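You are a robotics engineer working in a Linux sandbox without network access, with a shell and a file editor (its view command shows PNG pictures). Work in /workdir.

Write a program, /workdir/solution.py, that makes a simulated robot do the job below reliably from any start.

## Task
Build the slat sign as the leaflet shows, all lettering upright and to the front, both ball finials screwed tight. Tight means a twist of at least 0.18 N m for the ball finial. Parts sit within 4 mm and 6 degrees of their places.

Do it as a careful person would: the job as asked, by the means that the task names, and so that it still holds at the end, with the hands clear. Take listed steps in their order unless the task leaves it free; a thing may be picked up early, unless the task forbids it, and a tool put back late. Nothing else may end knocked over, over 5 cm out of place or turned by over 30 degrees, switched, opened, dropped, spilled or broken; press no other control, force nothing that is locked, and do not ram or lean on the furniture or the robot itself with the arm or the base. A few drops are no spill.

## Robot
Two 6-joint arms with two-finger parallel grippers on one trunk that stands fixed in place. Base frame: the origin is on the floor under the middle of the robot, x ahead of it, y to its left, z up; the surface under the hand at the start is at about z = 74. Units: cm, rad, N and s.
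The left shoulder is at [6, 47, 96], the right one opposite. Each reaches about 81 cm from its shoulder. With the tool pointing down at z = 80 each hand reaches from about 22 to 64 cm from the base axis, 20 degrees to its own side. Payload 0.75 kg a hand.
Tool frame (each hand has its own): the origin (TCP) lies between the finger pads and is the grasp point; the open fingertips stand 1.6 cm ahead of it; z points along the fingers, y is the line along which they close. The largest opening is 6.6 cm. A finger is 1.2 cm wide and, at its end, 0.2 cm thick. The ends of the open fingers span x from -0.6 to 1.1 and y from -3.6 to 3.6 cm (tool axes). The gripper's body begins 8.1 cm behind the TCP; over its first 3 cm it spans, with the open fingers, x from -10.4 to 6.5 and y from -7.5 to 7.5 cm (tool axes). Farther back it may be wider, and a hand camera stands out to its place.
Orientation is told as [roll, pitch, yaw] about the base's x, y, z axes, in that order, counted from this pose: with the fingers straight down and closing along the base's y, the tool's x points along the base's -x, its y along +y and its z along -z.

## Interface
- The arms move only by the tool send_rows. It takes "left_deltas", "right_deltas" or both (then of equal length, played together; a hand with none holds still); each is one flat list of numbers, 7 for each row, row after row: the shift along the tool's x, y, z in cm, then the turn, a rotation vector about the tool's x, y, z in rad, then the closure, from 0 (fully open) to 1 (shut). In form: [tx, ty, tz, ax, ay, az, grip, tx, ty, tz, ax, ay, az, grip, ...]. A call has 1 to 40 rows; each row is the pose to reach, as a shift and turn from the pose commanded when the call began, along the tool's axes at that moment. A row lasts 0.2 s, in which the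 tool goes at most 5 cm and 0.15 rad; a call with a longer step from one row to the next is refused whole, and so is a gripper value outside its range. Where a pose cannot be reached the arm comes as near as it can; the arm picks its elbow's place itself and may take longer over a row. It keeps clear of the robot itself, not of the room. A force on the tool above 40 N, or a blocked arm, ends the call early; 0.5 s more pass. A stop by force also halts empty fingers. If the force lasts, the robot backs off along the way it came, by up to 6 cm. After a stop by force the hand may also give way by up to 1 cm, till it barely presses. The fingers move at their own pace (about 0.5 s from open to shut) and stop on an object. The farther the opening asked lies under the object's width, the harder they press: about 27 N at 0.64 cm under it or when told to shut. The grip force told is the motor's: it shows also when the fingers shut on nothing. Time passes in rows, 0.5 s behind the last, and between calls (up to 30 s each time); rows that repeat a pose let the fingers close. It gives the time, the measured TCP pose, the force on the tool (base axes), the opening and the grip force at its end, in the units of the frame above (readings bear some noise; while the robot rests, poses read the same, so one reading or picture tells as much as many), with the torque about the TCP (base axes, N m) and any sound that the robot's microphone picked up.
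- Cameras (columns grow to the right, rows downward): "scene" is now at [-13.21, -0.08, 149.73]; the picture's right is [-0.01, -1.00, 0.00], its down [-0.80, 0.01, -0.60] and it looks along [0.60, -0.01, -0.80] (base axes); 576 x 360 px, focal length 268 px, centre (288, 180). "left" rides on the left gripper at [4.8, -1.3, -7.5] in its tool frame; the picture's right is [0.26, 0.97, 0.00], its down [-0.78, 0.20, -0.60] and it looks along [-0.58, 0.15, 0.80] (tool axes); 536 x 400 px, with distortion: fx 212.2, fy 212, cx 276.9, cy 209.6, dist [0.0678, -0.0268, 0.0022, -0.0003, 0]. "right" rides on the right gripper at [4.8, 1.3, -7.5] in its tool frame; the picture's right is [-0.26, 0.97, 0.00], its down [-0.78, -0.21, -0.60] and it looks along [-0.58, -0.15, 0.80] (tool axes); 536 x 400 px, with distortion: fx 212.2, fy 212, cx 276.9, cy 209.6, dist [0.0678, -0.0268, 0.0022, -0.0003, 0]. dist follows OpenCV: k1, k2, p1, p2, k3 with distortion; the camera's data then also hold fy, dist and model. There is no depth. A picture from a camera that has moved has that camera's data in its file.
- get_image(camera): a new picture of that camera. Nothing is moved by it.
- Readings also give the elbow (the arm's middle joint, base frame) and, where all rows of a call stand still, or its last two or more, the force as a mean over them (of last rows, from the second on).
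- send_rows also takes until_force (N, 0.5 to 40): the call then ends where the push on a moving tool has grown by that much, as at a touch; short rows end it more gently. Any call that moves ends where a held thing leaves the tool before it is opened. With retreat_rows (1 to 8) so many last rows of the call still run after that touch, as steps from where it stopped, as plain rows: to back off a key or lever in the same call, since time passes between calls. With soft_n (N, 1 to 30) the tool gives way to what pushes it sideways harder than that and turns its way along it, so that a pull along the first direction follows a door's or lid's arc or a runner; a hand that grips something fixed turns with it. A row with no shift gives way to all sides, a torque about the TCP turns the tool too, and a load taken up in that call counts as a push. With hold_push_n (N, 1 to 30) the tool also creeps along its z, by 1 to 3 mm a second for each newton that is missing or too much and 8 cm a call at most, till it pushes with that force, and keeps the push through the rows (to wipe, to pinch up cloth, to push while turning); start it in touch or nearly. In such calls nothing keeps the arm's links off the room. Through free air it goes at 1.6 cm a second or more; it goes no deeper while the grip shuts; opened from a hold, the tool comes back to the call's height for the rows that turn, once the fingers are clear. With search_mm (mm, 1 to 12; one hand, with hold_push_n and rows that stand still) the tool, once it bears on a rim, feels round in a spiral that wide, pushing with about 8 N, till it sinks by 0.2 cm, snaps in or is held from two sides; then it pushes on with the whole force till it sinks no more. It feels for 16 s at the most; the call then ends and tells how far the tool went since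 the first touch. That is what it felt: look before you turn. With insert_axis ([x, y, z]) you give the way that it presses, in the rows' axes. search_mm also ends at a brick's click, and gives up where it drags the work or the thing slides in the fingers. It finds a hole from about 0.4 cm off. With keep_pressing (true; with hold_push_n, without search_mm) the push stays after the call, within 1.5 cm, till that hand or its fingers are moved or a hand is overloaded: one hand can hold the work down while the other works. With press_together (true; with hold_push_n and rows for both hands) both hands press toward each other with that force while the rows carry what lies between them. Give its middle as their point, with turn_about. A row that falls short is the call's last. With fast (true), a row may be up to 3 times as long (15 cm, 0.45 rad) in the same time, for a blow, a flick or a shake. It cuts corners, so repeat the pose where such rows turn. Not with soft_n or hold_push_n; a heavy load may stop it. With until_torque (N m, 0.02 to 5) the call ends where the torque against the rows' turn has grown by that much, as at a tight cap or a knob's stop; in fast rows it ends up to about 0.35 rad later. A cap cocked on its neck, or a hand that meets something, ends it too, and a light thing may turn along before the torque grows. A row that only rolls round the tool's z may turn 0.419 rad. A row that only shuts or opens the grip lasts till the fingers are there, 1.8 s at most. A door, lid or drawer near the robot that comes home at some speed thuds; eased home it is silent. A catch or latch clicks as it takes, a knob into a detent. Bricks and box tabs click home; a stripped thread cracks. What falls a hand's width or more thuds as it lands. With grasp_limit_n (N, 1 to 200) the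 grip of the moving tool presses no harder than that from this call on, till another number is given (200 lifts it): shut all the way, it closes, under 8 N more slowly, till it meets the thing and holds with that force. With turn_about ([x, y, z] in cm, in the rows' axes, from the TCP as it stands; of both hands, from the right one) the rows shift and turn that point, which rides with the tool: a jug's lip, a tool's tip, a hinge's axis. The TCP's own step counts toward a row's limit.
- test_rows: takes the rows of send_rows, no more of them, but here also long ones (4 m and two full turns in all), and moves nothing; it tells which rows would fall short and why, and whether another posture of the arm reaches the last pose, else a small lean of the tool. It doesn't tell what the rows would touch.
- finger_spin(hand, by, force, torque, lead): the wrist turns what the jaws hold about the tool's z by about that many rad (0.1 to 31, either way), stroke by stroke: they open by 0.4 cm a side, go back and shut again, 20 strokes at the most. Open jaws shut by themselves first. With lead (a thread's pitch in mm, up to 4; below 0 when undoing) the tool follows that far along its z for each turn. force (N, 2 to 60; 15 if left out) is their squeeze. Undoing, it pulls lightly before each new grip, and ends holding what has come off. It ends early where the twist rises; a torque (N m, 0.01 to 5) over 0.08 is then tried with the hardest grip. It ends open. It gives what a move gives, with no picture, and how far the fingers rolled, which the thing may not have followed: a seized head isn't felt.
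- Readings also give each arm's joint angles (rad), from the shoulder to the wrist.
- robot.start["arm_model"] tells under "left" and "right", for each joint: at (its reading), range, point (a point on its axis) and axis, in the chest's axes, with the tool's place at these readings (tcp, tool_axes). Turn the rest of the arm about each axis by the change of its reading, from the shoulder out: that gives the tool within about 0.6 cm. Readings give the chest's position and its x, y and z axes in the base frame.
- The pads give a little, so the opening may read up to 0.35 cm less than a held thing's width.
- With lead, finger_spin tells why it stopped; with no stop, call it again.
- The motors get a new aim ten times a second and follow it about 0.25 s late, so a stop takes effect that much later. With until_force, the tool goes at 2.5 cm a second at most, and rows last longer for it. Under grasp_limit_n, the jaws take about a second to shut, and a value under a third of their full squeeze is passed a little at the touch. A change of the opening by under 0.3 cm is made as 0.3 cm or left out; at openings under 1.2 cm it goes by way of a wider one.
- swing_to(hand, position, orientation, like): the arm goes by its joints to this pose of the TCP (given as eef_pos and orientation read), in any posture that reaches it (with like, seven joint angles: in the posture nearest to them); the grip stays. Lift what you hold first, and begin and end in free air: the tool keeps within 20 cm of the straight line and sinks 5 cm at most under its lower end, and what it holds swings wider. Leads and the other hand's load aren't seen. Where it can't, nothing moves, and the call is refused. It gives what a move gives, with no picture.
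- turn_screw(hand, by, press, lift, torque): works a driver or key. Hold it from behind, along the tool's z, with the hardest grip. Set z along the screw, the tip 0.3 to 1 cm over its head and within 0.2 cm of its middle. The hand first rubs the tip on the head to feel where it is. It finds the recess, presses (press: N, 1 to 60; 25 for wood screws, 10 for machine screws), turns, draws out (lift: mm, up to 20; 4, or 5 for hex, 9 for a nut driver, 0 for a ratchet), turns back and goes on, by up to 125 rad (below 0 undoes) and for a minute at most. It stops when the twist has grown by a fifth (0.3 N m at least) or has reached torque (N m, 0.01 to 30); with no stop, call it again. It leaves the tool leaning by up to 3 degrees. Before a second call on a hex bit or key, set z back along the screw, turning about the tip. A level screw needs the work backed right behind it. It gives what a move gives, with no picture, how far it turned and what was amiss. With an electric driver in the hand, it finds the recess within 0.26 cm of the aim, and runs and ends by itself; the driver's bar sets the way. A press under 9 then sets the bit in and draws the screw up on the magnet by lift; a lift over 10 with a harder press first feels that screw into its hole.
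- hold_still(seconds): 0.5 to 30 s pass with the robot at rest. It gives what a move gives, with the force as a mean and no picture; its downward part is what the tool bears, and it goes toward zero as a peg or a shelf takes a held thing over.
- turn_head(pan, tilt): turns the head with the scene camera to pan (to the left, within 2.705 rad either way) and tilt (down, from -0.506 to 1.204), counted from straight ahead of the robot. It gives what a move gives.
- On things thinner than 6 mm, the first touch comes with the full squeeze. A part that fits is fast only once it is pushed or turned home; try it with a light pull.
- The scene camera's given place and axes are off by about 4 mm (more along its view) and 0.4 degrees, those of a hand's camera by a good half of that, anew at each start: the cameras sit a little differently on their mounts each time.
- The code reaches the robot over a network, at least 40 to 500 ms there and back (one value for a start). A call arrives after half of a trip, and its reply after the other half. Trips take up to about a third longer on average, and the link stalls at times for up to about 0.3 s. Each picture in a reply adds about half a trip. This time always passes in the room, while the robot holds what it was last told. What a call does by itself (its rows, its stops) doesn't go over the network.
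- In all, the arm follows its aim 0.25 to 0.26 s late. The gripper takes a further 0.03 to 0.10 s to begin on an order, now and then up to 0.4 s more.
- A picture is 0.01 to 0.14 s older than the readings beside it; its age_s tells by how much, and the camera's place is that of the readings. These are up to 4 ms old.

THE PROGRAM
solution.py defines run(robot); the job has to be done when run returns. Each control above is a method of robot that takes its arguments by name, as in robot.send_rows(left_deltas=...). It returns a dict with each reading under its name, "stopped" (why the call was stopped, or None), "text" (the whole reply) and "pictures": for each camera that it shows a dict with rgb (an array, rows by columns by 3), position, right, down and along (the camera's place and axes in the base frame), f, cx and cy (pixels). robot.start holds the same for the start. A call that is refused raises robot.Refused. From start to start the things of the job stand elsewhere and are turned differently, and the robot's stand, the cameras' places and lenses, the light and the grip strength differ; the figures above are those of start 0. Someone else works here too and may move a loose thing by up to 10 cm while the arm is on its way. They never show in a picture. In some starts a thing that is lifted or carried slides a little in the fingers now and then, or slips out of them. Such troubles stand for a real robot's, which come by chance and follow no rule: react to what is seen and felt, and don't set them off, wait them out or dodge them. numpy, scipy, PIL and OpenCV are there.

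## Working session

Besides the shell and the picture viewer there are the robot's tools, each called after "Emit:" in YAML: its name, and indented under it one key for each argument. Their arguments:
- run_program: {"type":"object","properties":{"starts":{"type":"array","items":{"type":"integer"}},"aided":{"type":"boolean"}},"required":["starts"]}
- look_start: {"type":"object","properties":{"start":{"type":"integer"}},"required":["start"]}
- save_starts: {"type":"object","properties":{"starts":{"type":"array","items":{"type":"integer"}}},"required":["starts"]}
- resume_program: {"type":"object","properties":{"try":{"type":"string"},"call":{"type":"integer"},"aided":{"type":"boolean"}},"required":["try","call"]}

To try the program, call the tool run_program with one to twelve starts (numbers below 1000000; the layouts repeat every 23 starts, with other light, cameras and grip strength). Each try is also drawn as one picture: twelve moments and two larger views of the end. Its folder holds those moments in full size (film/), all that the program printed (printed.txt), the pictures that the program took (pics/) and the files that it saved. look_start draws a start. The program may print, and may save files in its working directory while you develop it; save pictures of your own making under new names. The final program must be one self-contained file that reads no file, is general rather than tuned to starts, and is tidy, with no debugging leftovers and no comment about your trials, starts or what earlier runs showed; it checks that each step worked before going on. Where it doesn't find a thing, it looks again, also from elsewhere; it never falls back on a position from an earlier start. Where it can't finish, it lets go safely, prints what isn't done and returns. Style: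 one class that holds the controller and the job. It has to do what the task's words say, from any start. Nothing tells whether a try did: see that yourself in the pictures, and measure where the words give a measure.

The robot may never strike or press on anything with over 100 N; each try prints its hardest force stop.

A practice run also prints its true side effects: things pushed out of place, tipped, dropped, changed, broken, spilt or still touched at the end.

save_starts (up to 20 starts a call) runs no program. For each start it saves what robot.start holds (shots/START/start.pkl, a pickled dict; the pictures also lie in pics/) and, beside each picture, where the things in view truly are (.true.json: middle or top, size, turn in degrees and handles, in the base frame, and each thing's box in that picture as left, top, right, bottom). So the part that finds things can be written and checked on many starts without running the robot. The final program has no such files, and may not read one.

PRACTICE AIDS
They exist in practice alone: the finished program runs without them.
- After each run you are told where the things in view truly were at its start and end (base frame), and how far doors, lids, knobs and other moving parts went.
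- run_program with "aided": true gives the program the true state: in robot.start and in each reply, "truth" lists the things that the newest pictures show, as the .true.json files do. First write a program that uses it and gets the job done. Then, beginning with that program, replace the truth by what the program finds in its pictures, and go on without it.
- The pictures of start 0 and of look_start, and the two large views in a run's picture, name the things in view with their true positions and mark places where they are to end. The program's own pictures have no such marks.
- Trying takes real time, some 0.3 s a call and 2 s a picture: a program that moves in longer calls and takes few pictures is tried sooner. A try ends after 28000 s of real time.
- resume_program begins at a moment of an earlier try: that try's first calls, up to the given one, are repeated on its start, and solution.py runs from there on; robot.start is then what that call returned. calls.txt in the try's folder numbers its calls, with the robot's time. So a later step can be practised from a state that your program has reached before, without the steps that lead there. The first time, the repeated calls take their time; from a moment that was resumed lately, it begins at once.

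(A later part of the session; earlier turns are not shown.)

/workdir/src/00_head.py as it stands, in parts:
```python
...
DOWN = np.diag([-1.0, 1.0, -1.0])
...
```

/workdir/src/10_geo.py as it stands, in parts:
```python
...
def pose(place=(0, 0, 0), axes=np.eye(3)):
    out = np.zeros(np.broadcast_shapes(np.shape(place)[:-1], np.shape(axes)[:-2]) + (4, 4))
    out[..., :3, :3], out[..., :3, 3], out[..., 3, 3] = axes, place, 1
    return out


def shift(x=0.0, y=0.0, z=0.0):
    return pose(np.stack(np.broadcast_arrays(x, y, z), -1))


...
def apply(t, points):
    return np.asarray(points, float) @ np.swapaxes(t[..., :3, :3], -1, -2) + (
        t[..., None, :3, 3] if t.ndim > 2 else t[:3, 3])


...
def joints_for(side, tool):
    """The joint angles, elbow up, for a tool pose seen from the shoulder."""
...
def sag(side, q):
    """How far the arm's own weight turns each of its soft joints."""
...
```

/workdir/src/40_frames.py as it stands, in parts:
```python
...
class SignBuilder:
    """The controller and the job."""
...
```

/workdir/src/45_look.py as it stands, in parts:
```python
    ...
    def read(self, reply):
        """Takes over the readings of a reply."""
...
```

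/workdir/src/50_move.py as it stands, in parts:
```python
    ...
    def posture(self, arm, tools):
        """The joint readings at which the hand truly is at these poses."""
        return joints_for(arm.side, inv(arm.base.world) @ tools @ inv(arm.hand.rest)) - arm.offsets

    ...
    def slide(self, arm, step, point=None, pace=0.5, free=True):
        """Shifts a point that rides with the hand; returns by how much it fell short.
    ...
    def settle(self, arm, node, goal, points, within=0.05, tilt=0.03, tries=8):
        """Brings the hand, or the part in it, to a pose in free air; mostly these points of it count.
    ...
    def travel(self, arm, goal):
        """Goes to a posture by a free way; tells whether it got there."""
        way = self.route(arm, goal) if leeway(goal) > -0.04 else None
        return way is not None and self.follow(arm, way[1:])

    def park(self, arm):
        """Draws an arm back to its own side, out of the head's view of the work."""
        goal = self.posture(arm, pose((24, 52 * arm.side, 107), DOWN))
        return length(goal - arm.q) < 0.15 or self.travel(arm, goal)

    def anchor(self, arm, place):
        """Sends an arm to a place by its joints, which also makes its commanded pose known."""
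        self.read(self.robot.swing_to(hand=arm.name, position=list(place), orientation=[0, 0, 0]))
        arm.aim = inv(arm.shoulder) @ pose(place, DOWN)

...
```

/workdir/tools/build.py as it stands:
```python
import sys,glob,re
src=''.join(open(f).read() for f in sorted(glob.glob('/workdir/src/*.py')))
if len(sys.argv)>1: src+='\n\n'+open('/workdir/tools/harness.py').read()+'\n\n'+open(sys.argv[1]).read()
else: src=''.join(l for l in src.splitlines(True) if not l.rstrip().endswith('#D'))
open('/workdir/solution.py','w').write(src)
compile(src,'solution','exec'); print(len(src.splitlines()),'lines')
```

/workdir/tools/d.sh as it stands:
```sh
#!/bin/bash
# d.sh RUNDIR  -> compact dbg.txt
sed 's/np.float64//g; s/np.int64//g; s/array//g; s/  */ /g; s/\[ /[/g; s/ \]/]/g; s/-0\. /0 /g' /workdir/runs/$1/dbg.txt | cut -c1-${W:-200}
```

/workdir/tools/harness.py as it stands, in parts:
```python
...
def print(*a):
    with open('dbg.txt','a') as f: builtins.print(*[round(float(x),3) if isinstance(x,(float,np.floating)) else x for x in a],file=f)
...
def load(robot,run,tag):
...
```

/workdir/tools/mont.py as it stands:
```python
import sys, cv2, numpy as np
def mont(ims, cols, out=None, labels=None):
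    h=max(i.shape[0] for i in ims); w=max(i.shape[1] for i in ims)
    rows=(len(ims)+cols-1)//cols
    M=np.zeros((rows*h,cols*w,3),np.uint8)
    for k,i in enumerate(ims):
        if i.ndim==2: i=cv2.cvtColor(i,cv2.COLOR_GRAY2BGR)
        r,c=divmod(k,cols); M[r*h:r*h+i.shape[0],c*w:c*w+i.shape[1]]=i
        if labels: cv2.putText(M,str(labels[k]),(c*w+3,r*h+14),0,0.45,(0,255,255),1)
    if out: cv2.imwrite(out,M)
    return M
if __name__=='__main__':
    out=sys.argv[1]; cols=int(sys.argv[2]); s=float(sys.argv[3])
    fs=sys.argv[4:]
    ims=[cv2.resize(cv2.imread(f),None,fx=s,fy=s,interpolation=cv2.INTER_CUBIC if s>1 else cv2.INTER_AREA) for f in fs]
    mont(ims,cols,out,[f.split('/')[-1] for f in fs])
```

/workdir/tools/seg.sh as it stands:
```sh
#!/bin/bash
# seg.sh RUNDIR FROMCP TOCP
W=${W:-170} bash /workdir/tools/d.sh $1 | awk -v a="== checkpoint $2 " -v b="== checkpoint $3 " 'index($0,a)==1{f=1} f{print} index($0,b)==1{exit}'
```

```bash
cd /workdir && W=150 tools/seg.sh 041_start2 14 on14 | grep -v -E "^vantage|near|held" | cut -c1-130 | head -70
```

```text
== checkpoint 14 call 947 cpu 182
plan finial right [-0.15 0. 0.75 0. 3.14 0.] 0.0
take finial right short [-0.15 -0.04 -0.01] width 2.5 26.3
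# 963 seen 3 [[-0.26, -0.27, 4.28]] [0.75 0.61 0.82] (3, ([0.61, 0.65, 0.6]), ([37, 13, 71]))
 suspect ['grasp'] [17 47 93] [0.57 0.74 0.79] [0.71 0.73 0.79] [([-0.01, 0. , -0.23, 0 , -0.02, 0.])]
# 967 seen 3 [[0.09, -0.19, 4.55]] [0.7 0.74 0.96] (1, ([0.66, 0.73, 0.79]), ([16, 47, 93]))
 suspect ['hand', 'hand', 'foot'] [4 41 72] [0.41 0.76 0.59] [0.61 0.77 0.62] [([0.09, -0.01, -0.07, 0. , 0 , 0.]), ([0.05, 0.11, 
# 973 seen 3 [[0.01, 0.19, 0.58]] [0.95 1.46 1.29] (1, ([0.48, 0.76, 0.6]), ([4, 41, 73]))
# 978 seen 3 [[0.0, 0.0, 0.64]] [0.88 1.31 1.29] (1, ([0.59, 0.75, 0.55]), ([4, 41, 72]))
# 981 seen 3 [[-0.1, -0.31, 0.46]] [0.84 0.56 0.65] (7, ([0.6 , 0.83, 0.87]), ([37, 88, 243]))
# 983 seen 3 [[0.01, -0.01, 0.49]] [0.91 0.56 0.6] (0, ([0.57, 0.82, 0.87]), ([38, 85, 246]))
 path [-0.13 -0.16 -0.61] [2.2, 4.7, 8.2]
# 985 seen 3 [[0.18, -0.13, 0.37]] [1.25 0.69 0.75] (0, ([0.58, 0.85, 0.88]), ([38, 82, 245]))
in 1 [-0.07]
# 989 seen 3 [[0.13, -0.35, 1.16]] [0.33 0.71 0.34] (3, ([0.72, 0.8 , 0.87]), ([25, 53, 195]))
# 994 seen 3 [[0.02, -0.03, 0.58]] [0.28 0.82 0.41] (0, ([0.72, 0.77, 0.85]), ([22, 50, 194]))
 path [-0.07 -0.15 -0.65] [3.3, 4.9, 7.9]
# 996 seen 3 [[0.09, -0.06, 0.4]] [0.32 0.96 0.51] (1, ([0.76, 0.77, 0.84]), ([21, 48, 193]))
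in 2 [-0.1]
 suspect ['hand', 'hand', 'foot'] [43 49 218] [0.57 0.82 0.73] [0.64 0.82 0.74] [([-0.04, 0.02, -0.01, 0 , 0 , 0.]), ([0.04, -0.06
# 1000 seen 3 [[0.11, -0.15, 1.07]] [1.02 0.65 0.71] (1, ([0.58, 0.83, 0.74]), ([42, 52, 217]))
# 1006 seen 3 [[0.02, -0.03, 0.6]] [1.04 0.6 0.66] (1, ([0.61, 0.78, 0.75]), ([40, 49, 215]))
 path [-0.05 -0.14 -0.53] [3.4, 4.8, 7.0]
# 1008 seen 3 [[0.16, -0.1, 0.27]] [1.39 0.61 0.87] (1, ([0.67, 0.79, 0.75]), ([39, 46, 214]))
in 3 [0.03]
# 1012 seen 3 [[0.34, -0.08, 1.19]] [0.34 0.71 0.35] (1, ([0.76, 0.74, 0.86]), ([25, 52, 195]))
# 1017 seen 3 [[0.01, -0.01, 0.6]] [0.29 0.8 0.38] (1, ([0.68, 0.8 , 0.86]), ([23, 49, 194]))
 path [-0.12 -0.19 -0.58] [4.0, 4.1, 8.8]
# 1019 seen 3 [[0.17, -0.1, 0.32]] [0.36 0.95 0.5] (0, ([0.65, 0.77, 0.85]), ([24, 47, 194]))
in 4 [-0.02]
# 1023 seen 3 [[0.35, -0.12, 1.06]] [0.66 0.6 0.41] (0, ([0.72, 0.81, 0.86]), ([35, 80, 234]))
# 1029 seen 3 [[0.02, -0.02, 0.64]] [0.83 0.58 0.46] (0, ([0.65, 0.83, 0.87]), ([39, 81, 239]))
 path [-0.07 -0.07 -0.58] [4.1, 4.4, 6.9]
# 1031 seen 3 [[0.12, -0.07, 0.35]] [1.21 0.68 0.68] (0, ([0.68, 0.85, 0.88]), ([39, 80, 238]))
in 5 [-0.05]
# 1035 seen 3 [[0.33, -0.09, 1.08]] [0.36 0.64 0.3] (1, ([0.67, 0.75, 0.73]), ([25, 110, 111]))
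# 1039 seen 3 [[0.02, -0.03, 0.62]] [0.35 0.75 0.33] (0, ([0.6 , 0.68, 0.73]), ([25, 112, 104]))
 path [-0.04 -0.09 -0.59] [4.0, 4.0, 7.9]
# 1041 seen 3 [[0.06, -0.02, 0.32]] [0.43 0.91 0.43] (2, ([0.7 , 0.68, 0.75]), ([25, 111, 106]))
in 6 [-0.02]
# 1045 seen 3 [[0.2, -0.07, 1.08]] [0.64 0.54 0.37] (1, ([0.68, 0.82, 0.87]), ([39, 81, 242]))
# 1048 seen 3 [[0.02, -0.03, 0.61]] [0.74 0.53 0.38] (1, ([0.65, 0.84, 0.87]), ([38, 80, 241]))
 path [-0.04 -0.11 -0.56] [3.8, 4.9, 6.7]
# 1050 seen 3 [[0.1, -0.06, 0.32]] [1.15 0.66 0.66] (0, ([0.7 , 0.84, 0.88]), ([37, 78, 240]))
in 7 [-0.02]
# 1054 seen 3 [[0.36, -0.13, 1.07]] [0.65 0.62 0.53] (1, ([0.6 , 0.74, 0.7]), ([17, 64, 110]))
# 1062 seen 3 [[-0.02, -0.01, 0.55]] [0.59 0.66 0.57] (0, ([0.79, 0.74, 0.7]), ([17, 64, 116]))
 path [0.09 -0.15 -0.26] [3.2, 4.0, 6.7]
# 1064 seen 3 [[0.1, 0.09, -0.02]] [0.7 0.77 1.03] (1, ([0.75, 0.77, 0.73]), ([15, 63, 109]))
in 8 [0.32]
down [-4.5, -6.5, -1.7] [[0.15, 0.09, -0.01]]
# 1069 seen 3 [[-0.03, 0.0, 0.02]] [0.42 0.3 0.41] (8, ([0.63, 0.67, 0.69]), ([64, 125, 179]))
after [-0.03 0. 0.02 0.11 -0.07 0.]
== checkpoint on14 call 1069 cpu 210
```

```bash
cd /workdir && cat > tools/ins.sh <<'E'
#!/bin/bash
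# ins.sh RUNDIR A B: last look before each entry, the path, and the look after it
W=150 /workdir/tools/seg.sh $1 $2 $3 | awk '/^vantage/{v=$0; sub(/.*\] \[/,"[",v)} /seen/{l=$0; sub(/\]\].*/,"]]",l); s=$0; sub(/.*\]\] /,"",s); if(p){print "   after",l,s; p=0} else last=l" "v} /path/{if(!p)print last; p=1; print} /^in |TROUBLE|^down|^plan|^push/{print}' | cut -c1-140
E
chmod +x tools/ins.sh; tools/ins.sh 041_start14 haul 1;  tools/ins.sh 041_start16 1 2; tools/ins.sh 041_start5 14 on14 | head -42
```

```text
plan post left [0.7 0. 10. 0. 2.44 0.] 2.793
# 196 seen 2 [[-0.0, 0.03, 2.86]] [1, 100, 40, 180, 18]
 path [-0.23 0.83 -1.14] [0.4, 0.3, 11.1]
   after # 198 seen 2 [[0.33, 0.26, 2.62]] [0.82 0.32 0.9] (2, ([0.86, 0.85]), ([110, 90]))
in 1 [-0.12]
# 209 seen 2 [[-0.0, 0.05, 2.88]] [1, 20, 40, 180, 23]
 path [-0.15 0.73 -1.09] [0.1, 0.8, 9.8]
   after # 211 seen 2 [[0.12, 0.29, 2.58]] [0.51 0.85 1.16] (2, ([0.89, 0.9]), ([152, 198]))
in 2 [-0.08]
# 230 seen 2 [[-0.02, 0.02, 3.01]] [1, 100, 40, 180, 18]
 path [-0.17 0.68 -1.03] [-0.4, 1.0, 10.9]
   after # 232 seen 2 [[0.19, 0.24, 2.57]] [0.72 0.31 0.99] (2, ([0.86, 0.82]), ([118, 139]))
in 3 [-0.07]
# 243 seen 2 [[-0.0, 0.05, 2.87]] [0, 100, 40, 180, 18]
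 path [-0.26 0.59 -1.02] [-0.6, 1.6, 11.9]
   after # 245 seen 2 [[0.14, 0.27, 2.55]] [0.73 0.34 1.11] (1, ([0.87, 0.77]), ([144, 121]))
in 4 [-0.05]
# 255 seen 2 [[-0.03, -0.03, 3.34]] [0, 0, 55, 0, 23]
 path [-0.3 0.89 -1.46] [-0.2, -0.3, 14.3]
   after # 257 seen 2 [[0.06, 0.24, 3.03]] [0.75 1.01 0.69] (5, ([0.78, 0.84]), ([82, 445]))
in 5 [-0.53]
# 262 seen 2 [[0.0, 0.02, 2.84]] [0, 120, 40, 180, 23]
 path [-0.29 0.46 -0.76] [-0.7, 0.8, 9.4]
   after # 264 seen 2 [[0.12, 0.33, 2.32]] [1. 0.76 1.43] (1, ([0.78, 0.84]), ([165, 234]))
in 6 [0.18]
# 274 seen 2 [[0.05, -0.01, 2.9]] [1, 80, 40, 180, 18]
 path [-0.06 0.52 -0.95] [-1.9, 1.1, 9.5]
   after # 276 seen 2 [[0.24, 0.09, 2.55]] [1.07 0.29 1.13] (1, ([0.85, 0.87]), ([40, 177]))
in 7 [-0.05]
# 282 seen 2 [[-0.04, 0.01, 3.44]] [0, 0, 55, 0, 23]
 path [-0.23 0.92 -1.51] [-0.3, 0.6, 14.2]
   after # 284 seen 2 [[0.08, 0.22, 3.04]] [0.81 1.09 0.74] (5, ([0.82, 0.84]), ([101, 435]))
in 8 [-0.54]
# 314 seen 2 [[0.03, 0.04, 2.96]] [0, 100, 40, 90, 23]
 path [-0.25 0.54 -0.74] [-0.4, 0.8, 8.6]
   after # 316 seen 2 [[0.21, 0.32, 2.31]] [1.34 0.48 1.49] (1, ([0.86, 0.76]), ([247, 100]))
in 9 [0.19]
# 341 seen 2 [[0.0, 0.02, 2.87]] [0, 80, 40, 0, 23]
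 path [0.04 -0.05 0.05] [0.8, -1.6, 2.3]
   after # 343 seen 2 [[-0.05, -0.03, 1.42]] [0.88 0.3 0.64] (0, ([0.76, 0.89]), ([110, 83]))
in 10 [1.08]
down [0.9, -1.3, 2.0] [[-0.03, -0.07, 0.06]]
push [0.2, -0.2, 14.0] [[0.04, -0.03, 0.01]]
plan post left [-0.49 -0.49 12. 2.39 0.99 -1.11] 21.076
# 346 seen 2 [[0.02, -0.03, 2.94]] [0, 120, 40, 90, 18]
 path [-0.57 0.77 -1.11] [1.0, -1.0, 6.3]
   after # 348 seen 2 [[-0.25, -0.17, 2.63]] [0.61 0.44 0.86] (3, ([0.74, 0.84]), ([140, 164]))
in 3 [-0.13]
# 378 seen 2 [[-0.01, 0.01, 2.95]] [1, 80, 40, 180, 18]
 path [-0.32 0.46 -0.8] [0.5, -0.9, 4.5]
   after # 380 seen 2 [[-0.01, 0.01, 2.27]] [0.72 0.33 1.] (3, ([0.81, 0.87]), ([67, 122]))
in 4 [0.23]
# 407 seen 2 [[-0.01, 0.02, 2.83]] [1, 140, 55, 90, 18]
 path [-0.43 0.37 -0.53] [2.7, -3.0, 6.1]
   after # 409 seen 2 [[-0.17, -0.29, 2.06]] [0.56 0.77 0.64] (2, ([0.77, 0.86]), ([135, 254]))
in 5 [0.44]
down [-1.2, 6.7, 7.2] [[-0.95, -1.02, 1.66]]
push [-0.4, 0.7, 11.5] [[-0.91, -0.92, 1.61]]
plan finial right [0. 0.13 0.75 -2.13 2.13 0.19] 0.698
# 917 seen 3 [[-0.04, -0.03, 0.61]] [1, 0, 70, 180, 14]
 path [-0.03 -0.02 -0.64] [3.9, 5.3, 6.8]
   after # 919 seen 3 [[-0.04, -0.11, 0.4]] [0.37 1.28 0.36] (1, ([0.52, 0.6 , 0.77]), ([60, 50, 193]))
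in 1 [-0.1]
# 931 seen 3 [[0.01, 0.05, 0.59]] [1, 340, 70, 180, 14]
 path [-0.09 -0.19 -0.66] [3.0, 4.0, 8.6]
   after # 933 seen 3 [[0.12, -0.0, 0.39]] [0.46 1.08 0.37] (2, ([0.7 , 0.66, 0.68]), ([54, 130, 104]))
in 2 [-0.09]
# 945 seen 3 [[-0.0, 0.03, 0.48]] [0, 240, 55, 180, 18]
 path [-0.15 -0.34 -0.29] [3.7, 5.4, 10.0]
   after # 947 seen 2 [[0.35, -0.13, 0.04]] [1.06 1.65 1.66] (1, ([0.37, 0.78, 0.86]), ([20, 91, 236]))
in 3 [0.26]
# 969 seen 3 [[-0.01, 0.0, 0.64]] [1, 0, 55, 180, 14]
 path [0.03 -0.02 -0.59] [4.0, 6.1, 6.3]
   after # 971 seen 3 [[-0.03, -0.02, 0.33]] [0.56 1.47 0.73] (1, ([0.48, 0.53, 0.81]), ([56, 25, 243]))
in 4 [-0.03]
# 981 seen 3 [[-0.01, 0.02, 0.59]] [0, 0, 55, 180, 14]
 path [-0.06 0 -0.55] [3.6, 6.4, 6.2]
   after # 983 seen 3 [[-0.02, -0.0, 0.31]] [0.43 1.06 0.46] (1, ([0.44, 0.61, 0.82]), ([63, 37, 195]))
in 6 [-0.01]
# 997 seen 3 [[0.01, -0.01, 0.66]] [0, 0, 55, 180, 14]
 path [-0.14 -0.14 -0.56] [4.7, 5.1, 6.2]
   after # 999 seen 3 [[0.11, -0.08, 0.32]] [0.43 1.07 0.48] (0, ([0.48, 0.6 , 0.81]), ([62, 36, 191]))
in 7 [-0.02]
# 1005 seen 3 [[0.02, -0.02, 0.51]] [0, 0, 55, 180, 14]
 path [-0.07 -0.09 -0.57] [3.7, 5.7, 5.5]
   after # 1007 seen 3 [[0.06, -0.09, 0.3]] [0.43 1.06 0.51] (0, ([0.49, 0.51, 0.83]), ([62, 35, 191]))
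in 8 [0.]
# 1012 seen 3 [[-0.02, -0.02, 0.69]] [0, 0, 70, 180, 14]
 path [-0.08 -0.12 -0.66] [4.5, 4.5, 6.9]
   after # 1014 seen 3 [[0.06, -0.01, 0.45]] [0.36 1.31 0.37] (2, ([0.51, 0.61, 0.71]), ([61, 48, 187]))
in 9 [-0.15]
# 1026 seen 3 [[-0.02, -0.05, 0.64]] [1, 340, 70, 180, 14]
 path [-0.09 -0.1 -0.71] [4.2, 3.0, 7.5]
   after # 1028 seen 3 [[0.05, -0.06, 0.47]] [0.52 1.16 0.4] (1, ([0.55, 0.66, 0.72]), ([52, 129, 100]))
in 10 [-0.17]
# 1038 seen 3 [[-0.01, 0.04, 0.58]] [1, 0, 70, 180, 14]
 path [0 -0.09 -0.66] [2.5, 4.6, 7.1]
   after # 1040 seen 3 [[0.04, 0.04, 0.45]] [0.37 1.26 0.36] (2, ([0.47, 0.64, 0.71]), ([60, 48, 184]))
in 11 [-0.15]
# 1050 seen 3 [[-0.01, 0.03, 0.53]] [0, 0, 70, 180, 14]
```

```bash
cd /workdir
cat src/10_geo.py | sed -n 60,140p; python - <<'E'
import pickle
for run,c,a in (('041_start14',195,'left'),('041_start2',982,'right'),('041_start2',984,'right')):
    L=pickle.load(open(f'/workdir/runs/{run}/log.pkl','rb')); n,k,r=L[c]
    print(n,r[a+'_eef_pos'],r[a+'_orientation'],r[a+'_joint angles'] if a+'_joint angles' in r else list(r), r['clock'])
E
```

```text
    return np.concatenate([t[..., :3, 3], vectors.reshape(t.shape[:-2] + (3,))], -1)


def untwist(v):
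    v = np.asarray(v, float)
    return pose(v[..., :3], rot(v[..., 3:]))


def between(a, b, shares):
    """Poses on the straight way from one pose to another."""
    return a @ untwist(np.multiply.outer(shares, twist(inv(a) @ b)))


def screws(t):
    """How the six small motions of a frame look in the base frame."""
    axes = t[:3, :3]
    return np.block([[axes, np.cross(t[:3, 3], axes.T).T], [0 * axes, axes]])


def yaw_of(t):
    return np.arctan2(t[..., 1, 0], t[..., 0, 0])


def grid(*ranges):
    """All combinations of these values, as one flat array for each range."""
    return [g.ravel() for g in np.meshgrid(*ranges, indexing="ij")]


def joint_axes(side):
    return np.array([-side * Z, Y, Y, -side * Z, Y, -side * Z])


def chain(side, q):
    """The frames of the six joints and of the tool, seen from the shoulder (left: side = 1)."""
    steps = 0 * Z, 0 * Z, UPPER_ARM, FOREARM * Z, 0 * Z, 0 * Z
    frames = [np.eye(4)]
    for step, axis, angle in zip(steps, joint_axes(side), np.moveaxis(q, -1, 0)):
        frames.append(frames[-1] @ pose(step, rot(np.multiply.outer(angle, axis))))
    return np.stack(frames[1:] + [frames[-1] @ shift(z=HAND)], -3)


def joints_for(side, tool):
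    """The joint angles, elbow up, for a tool pose seen from the shoulder."""
    x, y, z = np.moveaxis(tool[..., :3, 3] - HAND * tool[..., :3, 2], -1, 0)
    upper, crank = length(UPPER_ARM), np.arctan2(UPPER_ARM[0], UPPER_ARM[2])
    cosine = (x * x + y * y + z * z - upper ** 2 - FOREARM ** 2) / (2 * upper * FOREARM)
    bend, swing = np.arccos(np.clip(cosine, -1, 1)), np.arctan2(y, x)
    lift = np.arctan2(np.hypot(x, y), z) - np.arctan2(np.sin(bend), upper / FOREARM + np.cos(bend))
    m = inv(turn(Z, swing) @ turn(Y, lift + bend)) @ tool
    return np.stack([-side * swing, lift - crank, bend + crank,
                     -side * np.arctan2(m[..., 1, 2], m[..., 0, 2]),
                     np.arccos(np.clip(m[..., 2, 2], -1, 1)),
                     -side * np.arctan2(m[..., 2, 1], -m[..., 2, 0])], -1)


def leeway(q):
    """How far a posture is from the nearest limit of the range that is used; below 0 beyond it."""
    return np.minimum(q - LOWEST, HIGHEST - q).min(-1)


def joint_screws(side, frames):
    axes = np.einsum("...jab,jb->...ja", frames[..., :6, :3, :3], joint_axes(side))
    return np.concatenate([np.cross(frames[..., :6, :3, 3], axes), axes], -1)


def sag(side, q):
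    """How far the arm's own weight turns each of its soft joints."""
    frames = chain(side, q)
    shoulder, elbow, wrist, tool = (frames[..., j, :3, 3] for j in (1, 2, 3, 6))
    middles = np.stack([0.3 * shoulder + 0.7 * elbow, 0.6 * elbow + 0.4 * wrist,
                        0.15 * elbow + 0.85 * wrist, 0.7 * wrist + 0.3 * tool,
                        0.53 * wrist + 0.47 * tool - frames[..., 6, :3, 0]], -2)
    weights = np.outer(MASSES, -9.81 * Z) + 0 * middles
    loads = np.concatenate([weights, np.cross(middles, weights)], -1)
    carried = np.triu(np.ones((6, 6)))[:, 1:] @ loads
    return GIVE * (joint_screws(side, frames) * carried).sum(-1) / 100


send_rows [33.67, 8.38, 92.2] [-0.047, -0.714, -1.668] [0.71, 0.279, 0.0, 1.85, 0.881, 0.815, -1.541] 461.4
send_rows [30.43, -9.32, 101.31] [0.09, -0.01, 1.455] [0.958, 0.339, 0.0, 1.271, 0.086, 1.567, -0.501] 2517.2
send_rows [30.54, -9.21, 101.18] [0.082, -0.028, 1.454] [0.958, 0.33, 0.0, 1.286, 0.086, 1.539, -0.501] 2520.1
```

```bash
cd /workdir && cat > tmp/x1.py <<'E'
def main(robot):
    out=[]
    for name,pos,ori in (('right',[30.43,-9.32,101.31],[0.09,-0.01,1.455]),('left',[33.67,8.38,100],[-0.047,-0.714,-1.668])):
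        if name=='right': robot.swing_to(hand='left',position=[24,52,107],orientation=[0,0,0])
        else: robot.swing_to(hand='right',position=[24,-52,107],orientation=[0,0,0])
        r=robot.swing_to(hand=name,position=pos,orientation=ori)
        R=Rotation.from_euler('xyz',ori).as_matrix()@DOWN; aim=np.array(pos,float)
        def go(step,n=1,tag=''):
            nonlocal aim
            rows=np.c_[np.outer(np.arange(1,n+1)/n,R.T@np.array(step,float)),np.zeros((n,4))]
            r=robot.send_rows(**{name+'_deltas':rows.ravel().tolist()}); aim=aim+step
            out.append((name,tag,aim.copy(),R,r['clock'],r[name+'_eef_pos'],r[name+'_orientation'],r[name+'_joint angles']))
        go([0,0,0],40,'w'); go([0,0,0],40,'w')
        for step in ([0,0,-.3],[0,0,-.3],[0,0,.6],[.15,0,0],[0,.15,0],[-.15,-.15,0]):
            go(step,1,'step')
            for n in (1,1,1,1,5,5,10,10,20,30): go([0,0,0],n,'w')
        for rep in range(2):
            for k in range(12): go([0,0,-.05],5,'slow')
            go([0,0,0],40,'w')
            go([0,0,.6],5,'up'); go([0,0,0],40,'w'); go([0,0,0],20,'w')
    pickle.dump(out,open('out.pkl','wb'))
E
python tools/build.py tmp/x1.py
```

```text
2208 lines
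```

Emit:
run_program:
  starts: [2]

```text
start 2: the program ran to its end; ended at 572 s after 204 calls; force stops 0; side effects: none; picture: runs/042_start2/film.png
truly, at the start (base frame, cm): sign foot middle [58.1, -3.7, 75.8], turned -160.0 degrees; grooved post middle [65.8, 17.5, 86.5], turned -70.0 degrees; grooved post middle [68.5, 10.0, 86.5], turned 110.0 degrees; spacer strip middle [35.4, -27.2, 75.6], turned -86.0 degrees; green slat middle [52.4, 16.7, 75.9], turned -99.0 degrees; spacer strip middle [39.3, -27.0, 75.6], turned -86.0 degrees; blue slat middle [40.5, 18.6, 75.9], turned -99.0 degrees; spacer strip middle [43.2, -26.7, 75.6], turned -86.0 degrees; white slat middle [56.3, 16.1, 75.9], turned -99.0 degrees; spacer strip middle [47.1, -26.5, 75.6], turned -86.0 degrees; yellow slat middle [44.5, 18.0, 75.9], turned -99.0 degrees; spacer strip middle [51.0, -26.2, 75.6], turned -86.0 degrees; red slat middle [48.4, 17.4, 75.9], turned -99.0 degrees; cross rail middle [29.0, -7.5, 74.7], turned -96.0 degrees; red star middle [65.1, -30.0, 77.3], turned -105.0 degrees; white star middle [63.2, -36.7, 77.3], turned -105.0 degrees
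truly, at the end (base frame, cm): sign foot middle [58.1, -3.7, 75.8], turned -160.0 degrees; grooved post middle [65.8, 17.5, 86.5], turned -70.0 degrees; grooved post middle [68.5, 10.0, 86.5], turned 110.0 degrees; spacer strip middle [35.4, -27.2, 75.6], turned -86.0 degrees; green slat middle [52.4, 16.7, 75.9], turned -99.0 degrees; spacer strip middle [39.3, -27.0, 75.6], turned -86.0 degrees; blue slat middle [40.5, 18.6, 75.9], turned -99.0 degrees; spacer strip middle [43.2, -26.7, 75.6], turned -86.0 degrees; white slat middle [56.3, 16.1, 75.9], turned -99.0 degrees; spacer strip middle [47.1, -26.5, 75.6], turned -86.0 degrees; yellow slat middle [44.5, 18.0, 75.9], turned -99.0 degrees; spacer strip middle [51.0, -26.2, 75.6], turned -86.0 degrees; red slat middle [48.4, 17.4, 75.9], turned -99.0 degrees; cross rail middle [29.0, -7.5, 74.7], turned -96.0 degrees; red star middle [65.1, -30.0, 77.3], turned -105.0 degrees; white star middle [63.2, -36.7, 77.3], turned -105.0 degrees
```

```bash
cd /workdir && cat > tmp/x1a.py <<'E'
exec(open('/workdir/tools/lib.py').read())
np.set_printoptions(precision=1,suppress=True,linewidth=200)
O=pickle.load(open('runs/042_start2/out.pkl','rb'))
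last=None
for name,tag,aim,R,t,p,o,q in O:
    side=1 if name=='left' else -1
    sh=np.array([6,47*side,96]); qa=joints_for(side,pose(aim-sh,R)); qm=joints_for(side,pose(np.array(p)-sh,Rotation.from_euler('xyz',o).as_matrix()@DOWN))
    lag=(qa+sag(side,qa)-qm)*1e3
    if last is None or last[0]!=name: base=(aim,np.array(p),qm); print(name)
    if tag in('step','up') or (tag=='slow' and last[1]!='slow'): t0=t; print('--',tag,(aim-base[0])*10)
    if last is None or last[0]!=name: t0=t
    key=(np.array(p)*20).round()
    if last is None or tag!='w' or np.abs(key-last[2]).max()>0: print('%5.1f'%(t-t0),'pos mm',(p-base[1])*10,'q',((qm-base[2])*1e3)[:5].round().astype(int),'lag',lag[:5].round().astype(int))
    last=(name,tag,key)
E
python tmp/x1a.py | head -120
```

```text
right
  0.0 pos mm [0. 0. 0.] q [0 0 0 0 0] lag [ 4 10 -2  0 -2]
  8.9 pos mm [ 0.   0.8 -0.2] q [ 1  2 -3 -1  0] lag [ 2  8  0  1 -2]
-- step [ 0.  0. -3.]
  0.0 pos mm [ 0.8  1.9 -0.2] q [ 1  3 -4  0 -5] lag [ 3  8 11  0 -7]
  2.4 pos mm [ 0.7  2.  -0.6] q [ 1  3 -3  0 -6] lag [ 2  8 10  0 -6]
  4.8 pos mm [ 0.5  2.1 -0.9] q [ 2  5 -4 -1 -4] lag [ 1  6 11  1 -7]
  6.8 pos mm [ 0.4  2.1 -1.1] q [ 2  4 -3 -1 -5] lag [ 1  6 10  1 -6]
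 11.7 pos mm [ 0.   2.  -1.6] q [ 3  5 -2 -2 -5] lag [ 0  6  9  2 -6]
 19.7 pos mm [ 0.1  2.  -2.1] q [ 2  5 -1  0 -6] lag [ 1  6  8  0 -5]
 26.6 pos mm [-0.1  2.1 -2.6] q [ 3  7 -1 -1 -6] lag [ 0  4  8  1 -6]
-- step [ 0.  0. -6.]
  0.0 pos mm [ 0.2  3.1 -4.1] q [  4   7   3   0 -16] lag [ 0  5 13  0 -5]
  2.4 pos mm [ 0.1  3.  -4.5] q [  4   8   3  -1 -15] lag [-1  4 13  1 -6]
  4.7 pos mm [ 0.1  2.8 -5.1] q [  4   7   6  -1 -17] lag [ 0  4 10  1 -4]
  6.6 pos mm [ 0.   2.7 -5.3] q [  4   8   5  -2 -16] lag [-1  4 11  2 -5]
  8.6 pos mm [ 0.   2.6 -5.5] q [  3   8   6   0 -16] lag [ 0  4 10  0 -5]
 14.5 pos mm [-0.2  2.4 -6. ] q [  4   8   8  -1 -16] lag [ 0  3  9  1 -5]
 26.5 pos mm [-0.2  2.1 -6.6] q [  4   8   9  -3 -17] lag [-1  3  7  2 -5]
-- step [0. 0. 0.]
  0.0 pos mm [-1.1  0.8 -4. ] q [ 3  9  0 -1  1] lag [ 0  2 -3  1 -3]
  1.2 pos mm [-1.   0.9 -3.8] q [3 8 1 0 0] lag [ 1  3 -3  0 -1]
  4.7 pos mm [-1.   1.2 -3.5] q [ 4  8  0 -2  0] lag [-1  3 -2  1 -1]
  6.6 pos mm [-0.9  1.4 -3.3] q [ 4  7  0 -1 -2] lag [ 0  3 -2  0  0]
 11.6 pos mm [-0.6  1.6 -2.7] q [ 4  8 -4 -1  1] lag [ 0  2  1  0 -3]
 19.6 pos mm [-0.6  1.7 -2.3] q [ 4  7 -3 -2  0] lag [-1  3  1  2 -2]
-- step [1.5 0.  0. ]
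  0.0 pos mm [-0.8  1.7 -2.1] q [ 5  7 -3 -2  0] lag [-4  7 -4  2  0]
  3.6 pos mm [-0.6  1.8 -1.9] q [ 4  8 -5 -2  1] lag [-3  6 -2  2 -1]
  6.8 pos mm [-0.4  1.8 -1.7] q [ 4  8 -6 -2  2] lag [-3  6 -1  2 -2]
 26.6 pos mm [ 0.1  2.1 -1.7] q [ 3  9 -7 -1  1] lag [-2  5  0  1 -1]
-- step [1.5 1.5 0. ]
  0.0 pos mm [ 0.1  2.  -1.7] q [ 3  8 -7 -1  1] lag [ 0 10 -7  1  2]
  2.4 pos mm [ 0.2  2.2 -1.6] q [ 3  9 -9 -1  1] lag [ 0  9 -6  1  1]
  4.7 pos mm [ 0.2  2.3 -1.4] q [  3   9 -10  -1   2] lag [ 0  9 -5  1  0]
  8.6 pos mm [ 0.5  2.8 -1.2] q [  3  11 -14  -1   4] lag [ 0  7 -1  1 -2]
 11.6 pos mm [ 0.6  3.  -1.1] q [  4  12 -14  -3   4] lag [-1  7  0  3 -1]
 19.5 pos mm [ 0.9  3.2 -0.9] q [  3  12 -15  -1   3] lag [ 0  7  1  1 -1]
-- step [0. 0. 0.]
  0.0 pos mm [ 0.6  3.4 -2.2] q [  4  12 -11  -1  -1] lag [ 0 -2  9  1 -1]
  1.1 pos mm [ 0.4  3.3 -2.4] q [  5  12 -11  -3   0] lag [-1 -2  9  2 -1]
  2.3 pos mm [ 0.4  3.2 -2.5] q [  4  13 -11  -1   0] lag [ 0 -2  9  1 -2]
  3.5 pos mm [ 0.3  3.1 -2.6] q [  4  12 -10  -1   0] lag [ 0 -2  8  1 -1]
  6.7 pos mm [ 0.4  3.3 -2.6] q [  4  13 -11  -1   0] lag [ 0 -3  9  1 -2]
 11.6 pos mm [ 0.1  3.1 -2.9] q [  4  13 -10  -2   0] lag [-1 -2  7  1 -1]
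 14.6 pos mm [-0.1  2.9 -2.9] q [ 5 12 -8 -2 -1] lag [-1 -1  6  1 -1]
 26.5 pos mm [-0.3  2.4 -2.7] q [ 4 10 -6 -2 -1] lag [-1  1  3  1 -1]
-- slow [ 0.   0.  -0.5]
  0.0 pos mm [-0.2  2.4 -2.7] q [ 4 10 -6 -2 -1] lag [-1  1  5  1 -2]
  2.0 pos mm [-0.2  2.4 -2.7] q [ 4 10 -6 -2 -1] lag [-1  1  7  1 -4]
  4.0 pos mm [ 0.   2.8 -2.9] q [ 4 11 -7 -1 -2] lag [ 0  0  9  1 -5]
  5.9 pos mm [-0.1  2.7 -3.1] q [ 4 10 -5 -1 -3] lag [ 0  0  9  1 -5]
  7.9 pos mm [-0.1  2.6 -3.2] q [ 4 10 -5 -1 -3] lag [ 0  1 10  1 -6]
  9.9 pos mm [ 0.4  3.3 -3.5] q [ 4 11 -6 -2 -6] lag [-1  0 13  2 -5]
 12.0 pos mm [ 0.2  3.1 -3.8] q [ 4 10 -3 -2 -8] lag [-1  1 12  2 -5]
 14.0 pos mm [ 0.2  3.1 -4.5] q [  4  10  -1  -2 -10] lag [-1  1 11  2 -5]
 15.9 pos mm [ 0.5  3.  -5.5] q [  4  11   1  -2 -13] lag [ 0  0 10  2 -3]
 17.9 pos mm [ 0.4  2.9 -5.6] q [  4  11   2  -2 -14] lag [ 0  1 11  2 -4]
 19.8 pos mm [ 0.5  3.2 -5.8] q [  4  10   3  -1 -16] lag [ 0  1 11  1 -3]
 21.9 pos mm [ 0.2  3.3 -6.2] q [  4  10   5  -1 -18] lag [-1  1 11  1 -4]
 30.9 pos mm [-0.2  2.7 -6.9] q [  5   9   9  -2 -19] lag [-1  2  7  2 -2]
-- up [0. 0. 0.]
  0.0 pos mm [-1.4  0.7 -5.6] q [ 5  9  5 -3 -3] lag [-1  1 -7  3  1]
  8.9 pos mm [-1.1  1.5 -4.2] q [ 5  9  1 -2 -2] lag [-1  2 -3  1  0]
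 13.9 pos mm [-1.   1.7 -3.7] q [ 5 10 -2 -2  0] lag [-1  1  0  1 -2]
-- slow [ 0.   0.  -0.5]
  0.0 pos mm [-1.   1.8 -3.6] q [ 5  9 -1 -1 -2] lag [-1  2  0  1 -1]
  2.0 pos mm [-0.8  2.  -3.6] q [ 4 10 -2 -1 -1] lag [-1  1  3  1 -4]
  4.0 pos mm [-0.8  2.1 -3.6] q [ 5 10 -3 -1 -1] lag [-1  1  5  1 -5]
  5.9 pos mm [-0.7  2.5 -3.6] q [ 5  9 -1 -1 -5] lag [-1  2  5  1 -3]
  7.9 pos mm [-0.7  2.5 -3.7] q [ 5 10 -3 -2 -3] lag [-2  1  8  2 -7]
  9.9 pos mm [-0.7  2.4 -3.7] q [ 5 10 -3 -2 -3] lag [-2  1 10  2 -8]
 11.8 pos mm [-0.4  3.1 -4.1] q [  5   9   0  -1 -10] lag [-1  2  9  0 -3]
 13.7 pos mm [-0.5  3.  -4.3] q [  5   9   0  -1 -10] lag [-2  2 10  1 -5]
 15.7 pos mm [-0.4  3.1 -4.5] q [  5  10   0  -1 -10] lag [-2  2 11  1 -6]
 17.7 pos mm [ 0.1  3.6 -4.7] q [  5  10   1  -1 -14] lag [-1  2 12  1 -4]
 19.7 pos mm [-0.1  3.4 -5. ] q [  5   9   3  -1 -16] lag [-1  3 11  1 -4]
 21.6 pos mm [-0.2  3.3 -5.2] q [  6   9   3  -2 -14] lag [-2  2 13  2 -7]
 30.6 pos mm [-0.6  3.  -5.7] q [  5   9   5  -1 -14] lag [-2  2 11  1 -7]
-- up [0. 0. 0.]
  0.0 pos mm [-2.1  1.1 -4.5] q [ 6  8  3 -1  0] lag [-2  2 -5  1 -2]
  9.0 pos mm [-1.2  2.  -3.4] q [ 6 10 -4 -2  1] lag [-2  0  1  1 -3]
 13.9 pos mm [-1.1  2.3 -3. ] q [ 5 10 -5 -1  1] lag [-2  1  2  0 -2]
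left
  0.0 pos mm [0. 0. 0.] q [0 0 0 0 0] lag [ 1  8  0  6 -3]
  8.9 pos mm [ 0.5 -0.4  0.4] q [ 0  0 -1  0 -2] lag [ 0  8  1  6 -1]
-- step [ 0.  0. -3.]
  0.0 pos mm [ 1.6 -1.5  0.9] q [ 0  1 -2  5 -7] lag [ 1 10  9  5 -2]
  2.3 pos mm [ 1.5 -1.5  0.4] q [ 0  2 -1  6 -9] lag [ 0 10  7  5 -1]
  3.5 pos mm [ 1.4 -1.5  0.1] q [ 0  2  0  6 -9] lag [ 0 10  6  4  0]
  6.7 pos mm [ 1.2 -1.5 -0.4] q [  1   2   2   7 -11] lag [ 0 10  5  3  2]
 11.6 pos mm [ 1.2 -1.4 -1.2] q [  1   4   1   6 -10] lag [0 8 5 5 0]
 14.6 pos mm [ 1.1 -1.4 -1.5] q [ 0  5  1  7 -9] lag [ 0  7  5  4 -1]
 19.6 pos mm [ 0.9 -1.3 -1.9] q [  1   4   3   7 -10] lag [0 7 4 3 1]
 26.6 pos mm [ 0.8 -1.3 -2.4] q [ 1  5  2  6 -9] lag [0 6 4 5 0]
-- step [ 0.  0. -6.]
  0.0 pos mm [ 1.8 -1.8 -2.2] q [  1   5   4   9 -17] lag [ 0 10  8  6  1]
  1.2 pos mm [ 1.8 -1.8 -2.4] q [  1   5   4   9 -18] lag [ 0 10  8  6  1]
  2.3 pos mm [ 1.7 -1.7 -2.6] q [  0   6   4  10 -16] lag [ 0  9  8  5 -1]
  3.5 pos mm [ 1.5 -1.8 -2.9] q [  1   6   5  10 -17] lag [0 9 7 4 0]
  6.7 pos mm [ 1.3 -1.7 -3.4] q [  1   6   6  12 -16] lag [0 8 6 3 0]
  8.7 pos mm [ 1.2 -1.7 -3.6] q [  1   7   5   9 -16] lag [-1  8  7  6  0]
 11.6 pos mm [ 1.1 -1.7 -4.1] q [  1   8   5  10 -15] lag [ 0  7  7  5 -1]
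 14.6 pos mm [ 1.  -1.7 -4.5] q [  1   8   6  11 -16] lag [0 7 6 4 0]
 26.5 pos mm [ 0.8 -1.5 -5.3] q [  2   8   8   9 -18] lag [-1  6  4  5  1]
-- step [0. 0. 0.]
  0.0 pos mm [-1.3 -0.3 -6. ] q [ 1  9  7  6 -4] lag [-1 -1 -7  0  2]
  1.2 pos mm [-1.1 -0.3 -5.8] q [ 1  9  7  5 -5] lag [-1  0 -7  1  3]
  3.5 pos mm [-0.9 -0.4 -5.3] q [ 1  9  6  6 -4] lag [ 0  0 -6  0  1]
  6.6 pos mm [-0.5 -0.9 -4.7] q [ 2 10  2  4 -3] lag [-1 -1 -2  2  0]
  8.6 pos mm [-0.3 -1.  -4.3] q [ 1 10  1  4 -2] lag [-1 -1 -1  2 -1]
 11.5 pos mm [-0.2 -1.1 -4. ] q [ 1  9  2  6 -4] lag [-1  0 -2  1  2]
 14.5 pos mm [-0.1 -1.2 -3.7] q [ 1  9  1  5 -3] lag [-1  0 -1  1  1]
 19.5 pos mm [ 0.1 -1.5 -3. ] q [ 2  9 -2  4 -1] lag [-1 -1  2  2 -1]
 26.4 pos mm [ 0.3 -1.6 -2.5] q [ 1  8 -2  5 -3] lag [0 0 2 1 0]
-- step [1.5 0.  0. ]
  0.0 pos mm [-0.4 -1.6 -2.4] q [ 2  8 -1  6 -1] lag [-4  5 -4  0  1]
  1.2 pos mm [-0.2 -1.6 -2.3] q [ 1  8 -2  6  0] lag [-3  4 -3  0  0]
  6.7 pos mm [ 0.5 -1.4 -1.8] q [ 0  8 -3  5  0] lag [-2  5 -1  1  0]
 11.6 pos mm [ 0.9 -1.4 -1.5] q [ 0  8 -5  4  1] lag [-2  4  0  2 -1]Exception ignored on flushing sys.stdout:
BrokenPipeError: [Errno 32] Broken pipe
```

```bash
cd /workdir
cat > tmp/x2.py <<'E'
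def main(robot):
    b=SignBuilder(robot); n,d=pickle.load(open('/workdir/runs/041_start2/cp_14.pkl','rb'))
    for a,o in zip(b.arms,d['arms']): a.drag,a.drag_cov=o.drag,o.drag_cov; print(a.drag.T*1e3); b.anchor(a,(24,52*a.side,107))
    for arm,pos,ori,pt in ((b.right,[30.43,-9.32,101.31],[0.09,-0.01,1.455],[0,0,2.3]),(b.left,[33.67,8.38,100],[-0.047,-0.714,-1.668],[-7,0,10]),(b.right,[30,4,100],[0,0.4,1.57],[0,0,3.5])):
        b.park(arm.other); T=pose(pos,Rotation.from_euler('xyz',ori).as_matrix()@DOWN); pt=np.array(pt,float)
        b.travel(arm,b.posture(arm,shift(z=2)@T)); P=lambda: apply(arm.hand.world,pt)
        for k in range(9):
            G=shift(*b.random.normal(size=2)*.1,0)@T
            m=b.settle(arm,arm.hand,G,[pt],0.04,0.015); robot.hold_still(seconds=1); b.read(robot.send_rows(**{arm.name+'_deltas':[0.0]*7})); p0=P(); out=[]
            for s in ((-.3,-.3) if k%3 else (-1.0,)):
                b.slide(arm,s*Z,P(),.25,free=False); out.append((P()-p0)*10)
            print(arm.name,'settled',(p0-apply(G,pt))*10,'drift',*out)
            b.slide(arm,.9*Z,free=False)
E
python tools/build.py tmp/x2.py
```

```text
2200 lines
```

Emit:
run_program:
  starts: [2]

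```text
start 2: the program ran to its end; ended at 342 s after 175 calls; force stops 0; side effects: none; picture: runs/043_start2/film.png
truly, at the start (base frame, cm): sign foot middle [58.1, -3.7, 75.8], turned -160.0 degrees; grooved post middle [65.8, 17.5, 86.5], turned -70.0 degrees; grooved post middle [68.5, 10.0, 86.5], turned 110.0 degrees; spacer strip middle [35.4, -27.2, 75.6], turned -86.0 degrees; green slat middle [52.4, 16.7, 75.9], turned -99.0 degrees; spacer strip middle [39.3, -27.0, 75.6], turned -86.0 degrees; blue slat middle [40.5, 18.6, 75.9], turned -99.0 degrees; spacer strip middle [43.2, -26.7, 75.6], turned -86.0 degrees; white slat middle [56.3, 16.1, 75.9], turned -99.0 degrees; spacer strip middle [47.1, -26.5, 75.6], turned -86.0 degrees; yellow slat middle [44.5, 18.0, 75.9], turned -99.0 degrees; spacer strip middle [51.0, -26.2, 75.6], turned -86.0 degrees; red slat middle [48.4, 17.4, 75.9], turned -99.0 degrees; cross rail middle [29.0, -7.5, 74.7], turned -96.0 degrees; red star middle [65.1, -30.0, 77.3], turned -105.0 degrees; white star middle [63.2, -36.7, 77.3], turned -105.0 degrees
truly, at the end (base frame, cm): sign foot middle [58.1, -3.7, 75.8], turned -160.0 degrees; grooved post middle [65.8, 17.5, 86.5], turned -70.0 degrees; grooved post middle [68.5, 10.0, 86.5], turned 110.0 degrees; spacer strip middle [35.4, -27.2, 75.6], turned -86.0 degrees; green slat middle [52.4, 16.7, 75.9], turned -99.0 degrees; spacer strip middle [39.3, -27.0, 75.6], turned -86.0 degrees; blue slat middle [40.5, 18.6, 75.9], turned -99.0 degrees; spacer strip middle [43.2, -26.7, 75.6], turned -86.0 degrees; white slat middle [56.3, 16.1, 75.9], turned -99.0 degrees; spacer strip middle [47.1, -26.5, 75.6], turned -86.0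 degrees; yellow slat middle [44.5, 18.0, 75.9], turned -99.0 degrees; spacer strip middle [51.0, -26.2, 75.6], turned -86.0 degrees; red slat middle [48.4, 17.4, 75.9], turned -99.0 degrees; cross rail middle [29.0, -7.5, 74.7], turned -96.0 degrees; red star middle [65.1, -30.0, 77.3], turned -105.0 degrees; white star middle [63.2, -36.7, 77.3], turned -105.0 degrees

    ~~~~~~~^^^^^^^^^^^^^^^^^^^^^^^^^^^^^^^^^^^^^^^^^^^^^^^^^^^^^^^^^^^^^^^^^^^^^^^^^^^^
  File "solution.py", line 70, in require
    raise RuntimeError(trouble)
RuntimeError: a move is out of reach
```

```bash
cd /workdir && tools/d.sh 043_start2
```

```text
[[-0.65 5.6 -4.65 1.52 4.35 3.41]
 [5.54 8.08 8.41 1.55 3.79 6.34]]
[[-0.23 -2.31 3.7 -1.33 0.12 -2.93]
 [4.97 9.65 9.38 1.51 1.8 3.]]
right settled [-0.03 -0.14 0.7] drift [-0.1 -0.1 -10.2]
right settled [0.1 0.16 -0.2] drift [-0.53 -0.54 -4.] [-0.55 -0.94 -7.5]
right settled [-0.02 0.03 0.] drift [0.11 0.35 -2.2] [0.46 0.71 -4.7]
right settled [-0.13 -0.14 0.4] drift [-0.05 0.37 -9.9]
right settled [0.19 0.11 0.1] drift [0.11 0.47 -3.] [0.51 1.45 -4.61]
right settled [0.23 0.28 -0.4] drift [0.33 0.27 -1.8] [0.64 0.92 -4.6]
right settled [0.13 -0.55 -0.39] drift [-0.43 -0.84 -10.1]
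right settled [-0.26 -0.14 0.41] drift [0.91 1.23 -1.91] [1.69 2.36 -4.01]
right settled [-0.03 0.18 -0.1] drift [0.1 -0.1 -3.] [0.05 0.22 -4.5]
left settled [0.04 -0.25 -0.1] drift [-0.05 -1.44 -9.1]
left settled [-0.07 -0.18 0.15] drift [1.07 0.25 -2.48] [1.34 -0.18 -4.78]
left settled [-0.29 0.08 0.5] drift [0.44 -1.17 -2.38] [0.83 -2.35 -5.44]
left settled [-0.01 -0.09 0.1] drift [-0.19 -0.56 -9.21]
left settled [-0.11 0.35 0.4] drift [0.01 -0.13 -1.94] [-0.51 -0.01 -5.42]
left settled [0.23 -0.02 0.88] drift [-0.11 0.31 -3.45] [-1.12 -0.28 -6.82]
left settled [0.32 0.1 -0.31] drift [-0.27 0.04 -8.88]
left settled [-0.16 -0.36 0.24] drift [-0.84 0.16 -2.98] [-1.12 0.15 -5.31]
left settled [0.13 -0.12 -0.28] drift [-0.1 -0.09 -3.16] [0.25 -0.05 -5.31]
Traceback (most recent call last):
 File "solution.py", line 2173, in run
 try: main(r)
 ~~~~^^^
 File "solution.py", line 2196, in main
 m=b.settle(arm,arm.hand,G,[pt],0.04,0.015); robot.hold_still(seconds=1); b.read(robot.send_rows(**{arm.name+'_deltas':[0.0]*7})); p0=P(); out=[]
 File "solution.py", line 1374, in settle
 self.steer(arm, goal @ inv(node.world) @ arm.hand.world)
 ~~~~~~~~~~^^^^^^^^^^^^^^^^^^^^^^^^^^^^^^^^^^^^^^^^^^^^^^
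 File "solution.py", line 1358, in steer
 return self.follow(arm, way, pace)
 ~~~~~~~~~~~^^^^^^^^^^^^^^^^
 File "solution.py", line 1306, in follow
 done = self.send(arm, self.aims(arm, path[1:], heading, force))
 File "solution.py", line 1256, in send
 require(leeway(joints_for(arm.side, aims)).min() > -0.07, "a move is out of reach")
 ~~~~~~~^^^^^^^^^^^^^^^^^^^^^^^^^^^^^^^^^^^^^^^^^^^^^^^^^^^^^^^^^^^^^^^^^^^^^^^^^^^^
 File "solution.py", line 70, in require
 raise RuntimeError(trouble)
RuntimeError: a move is out of reach

calls 175 cpu 3
```

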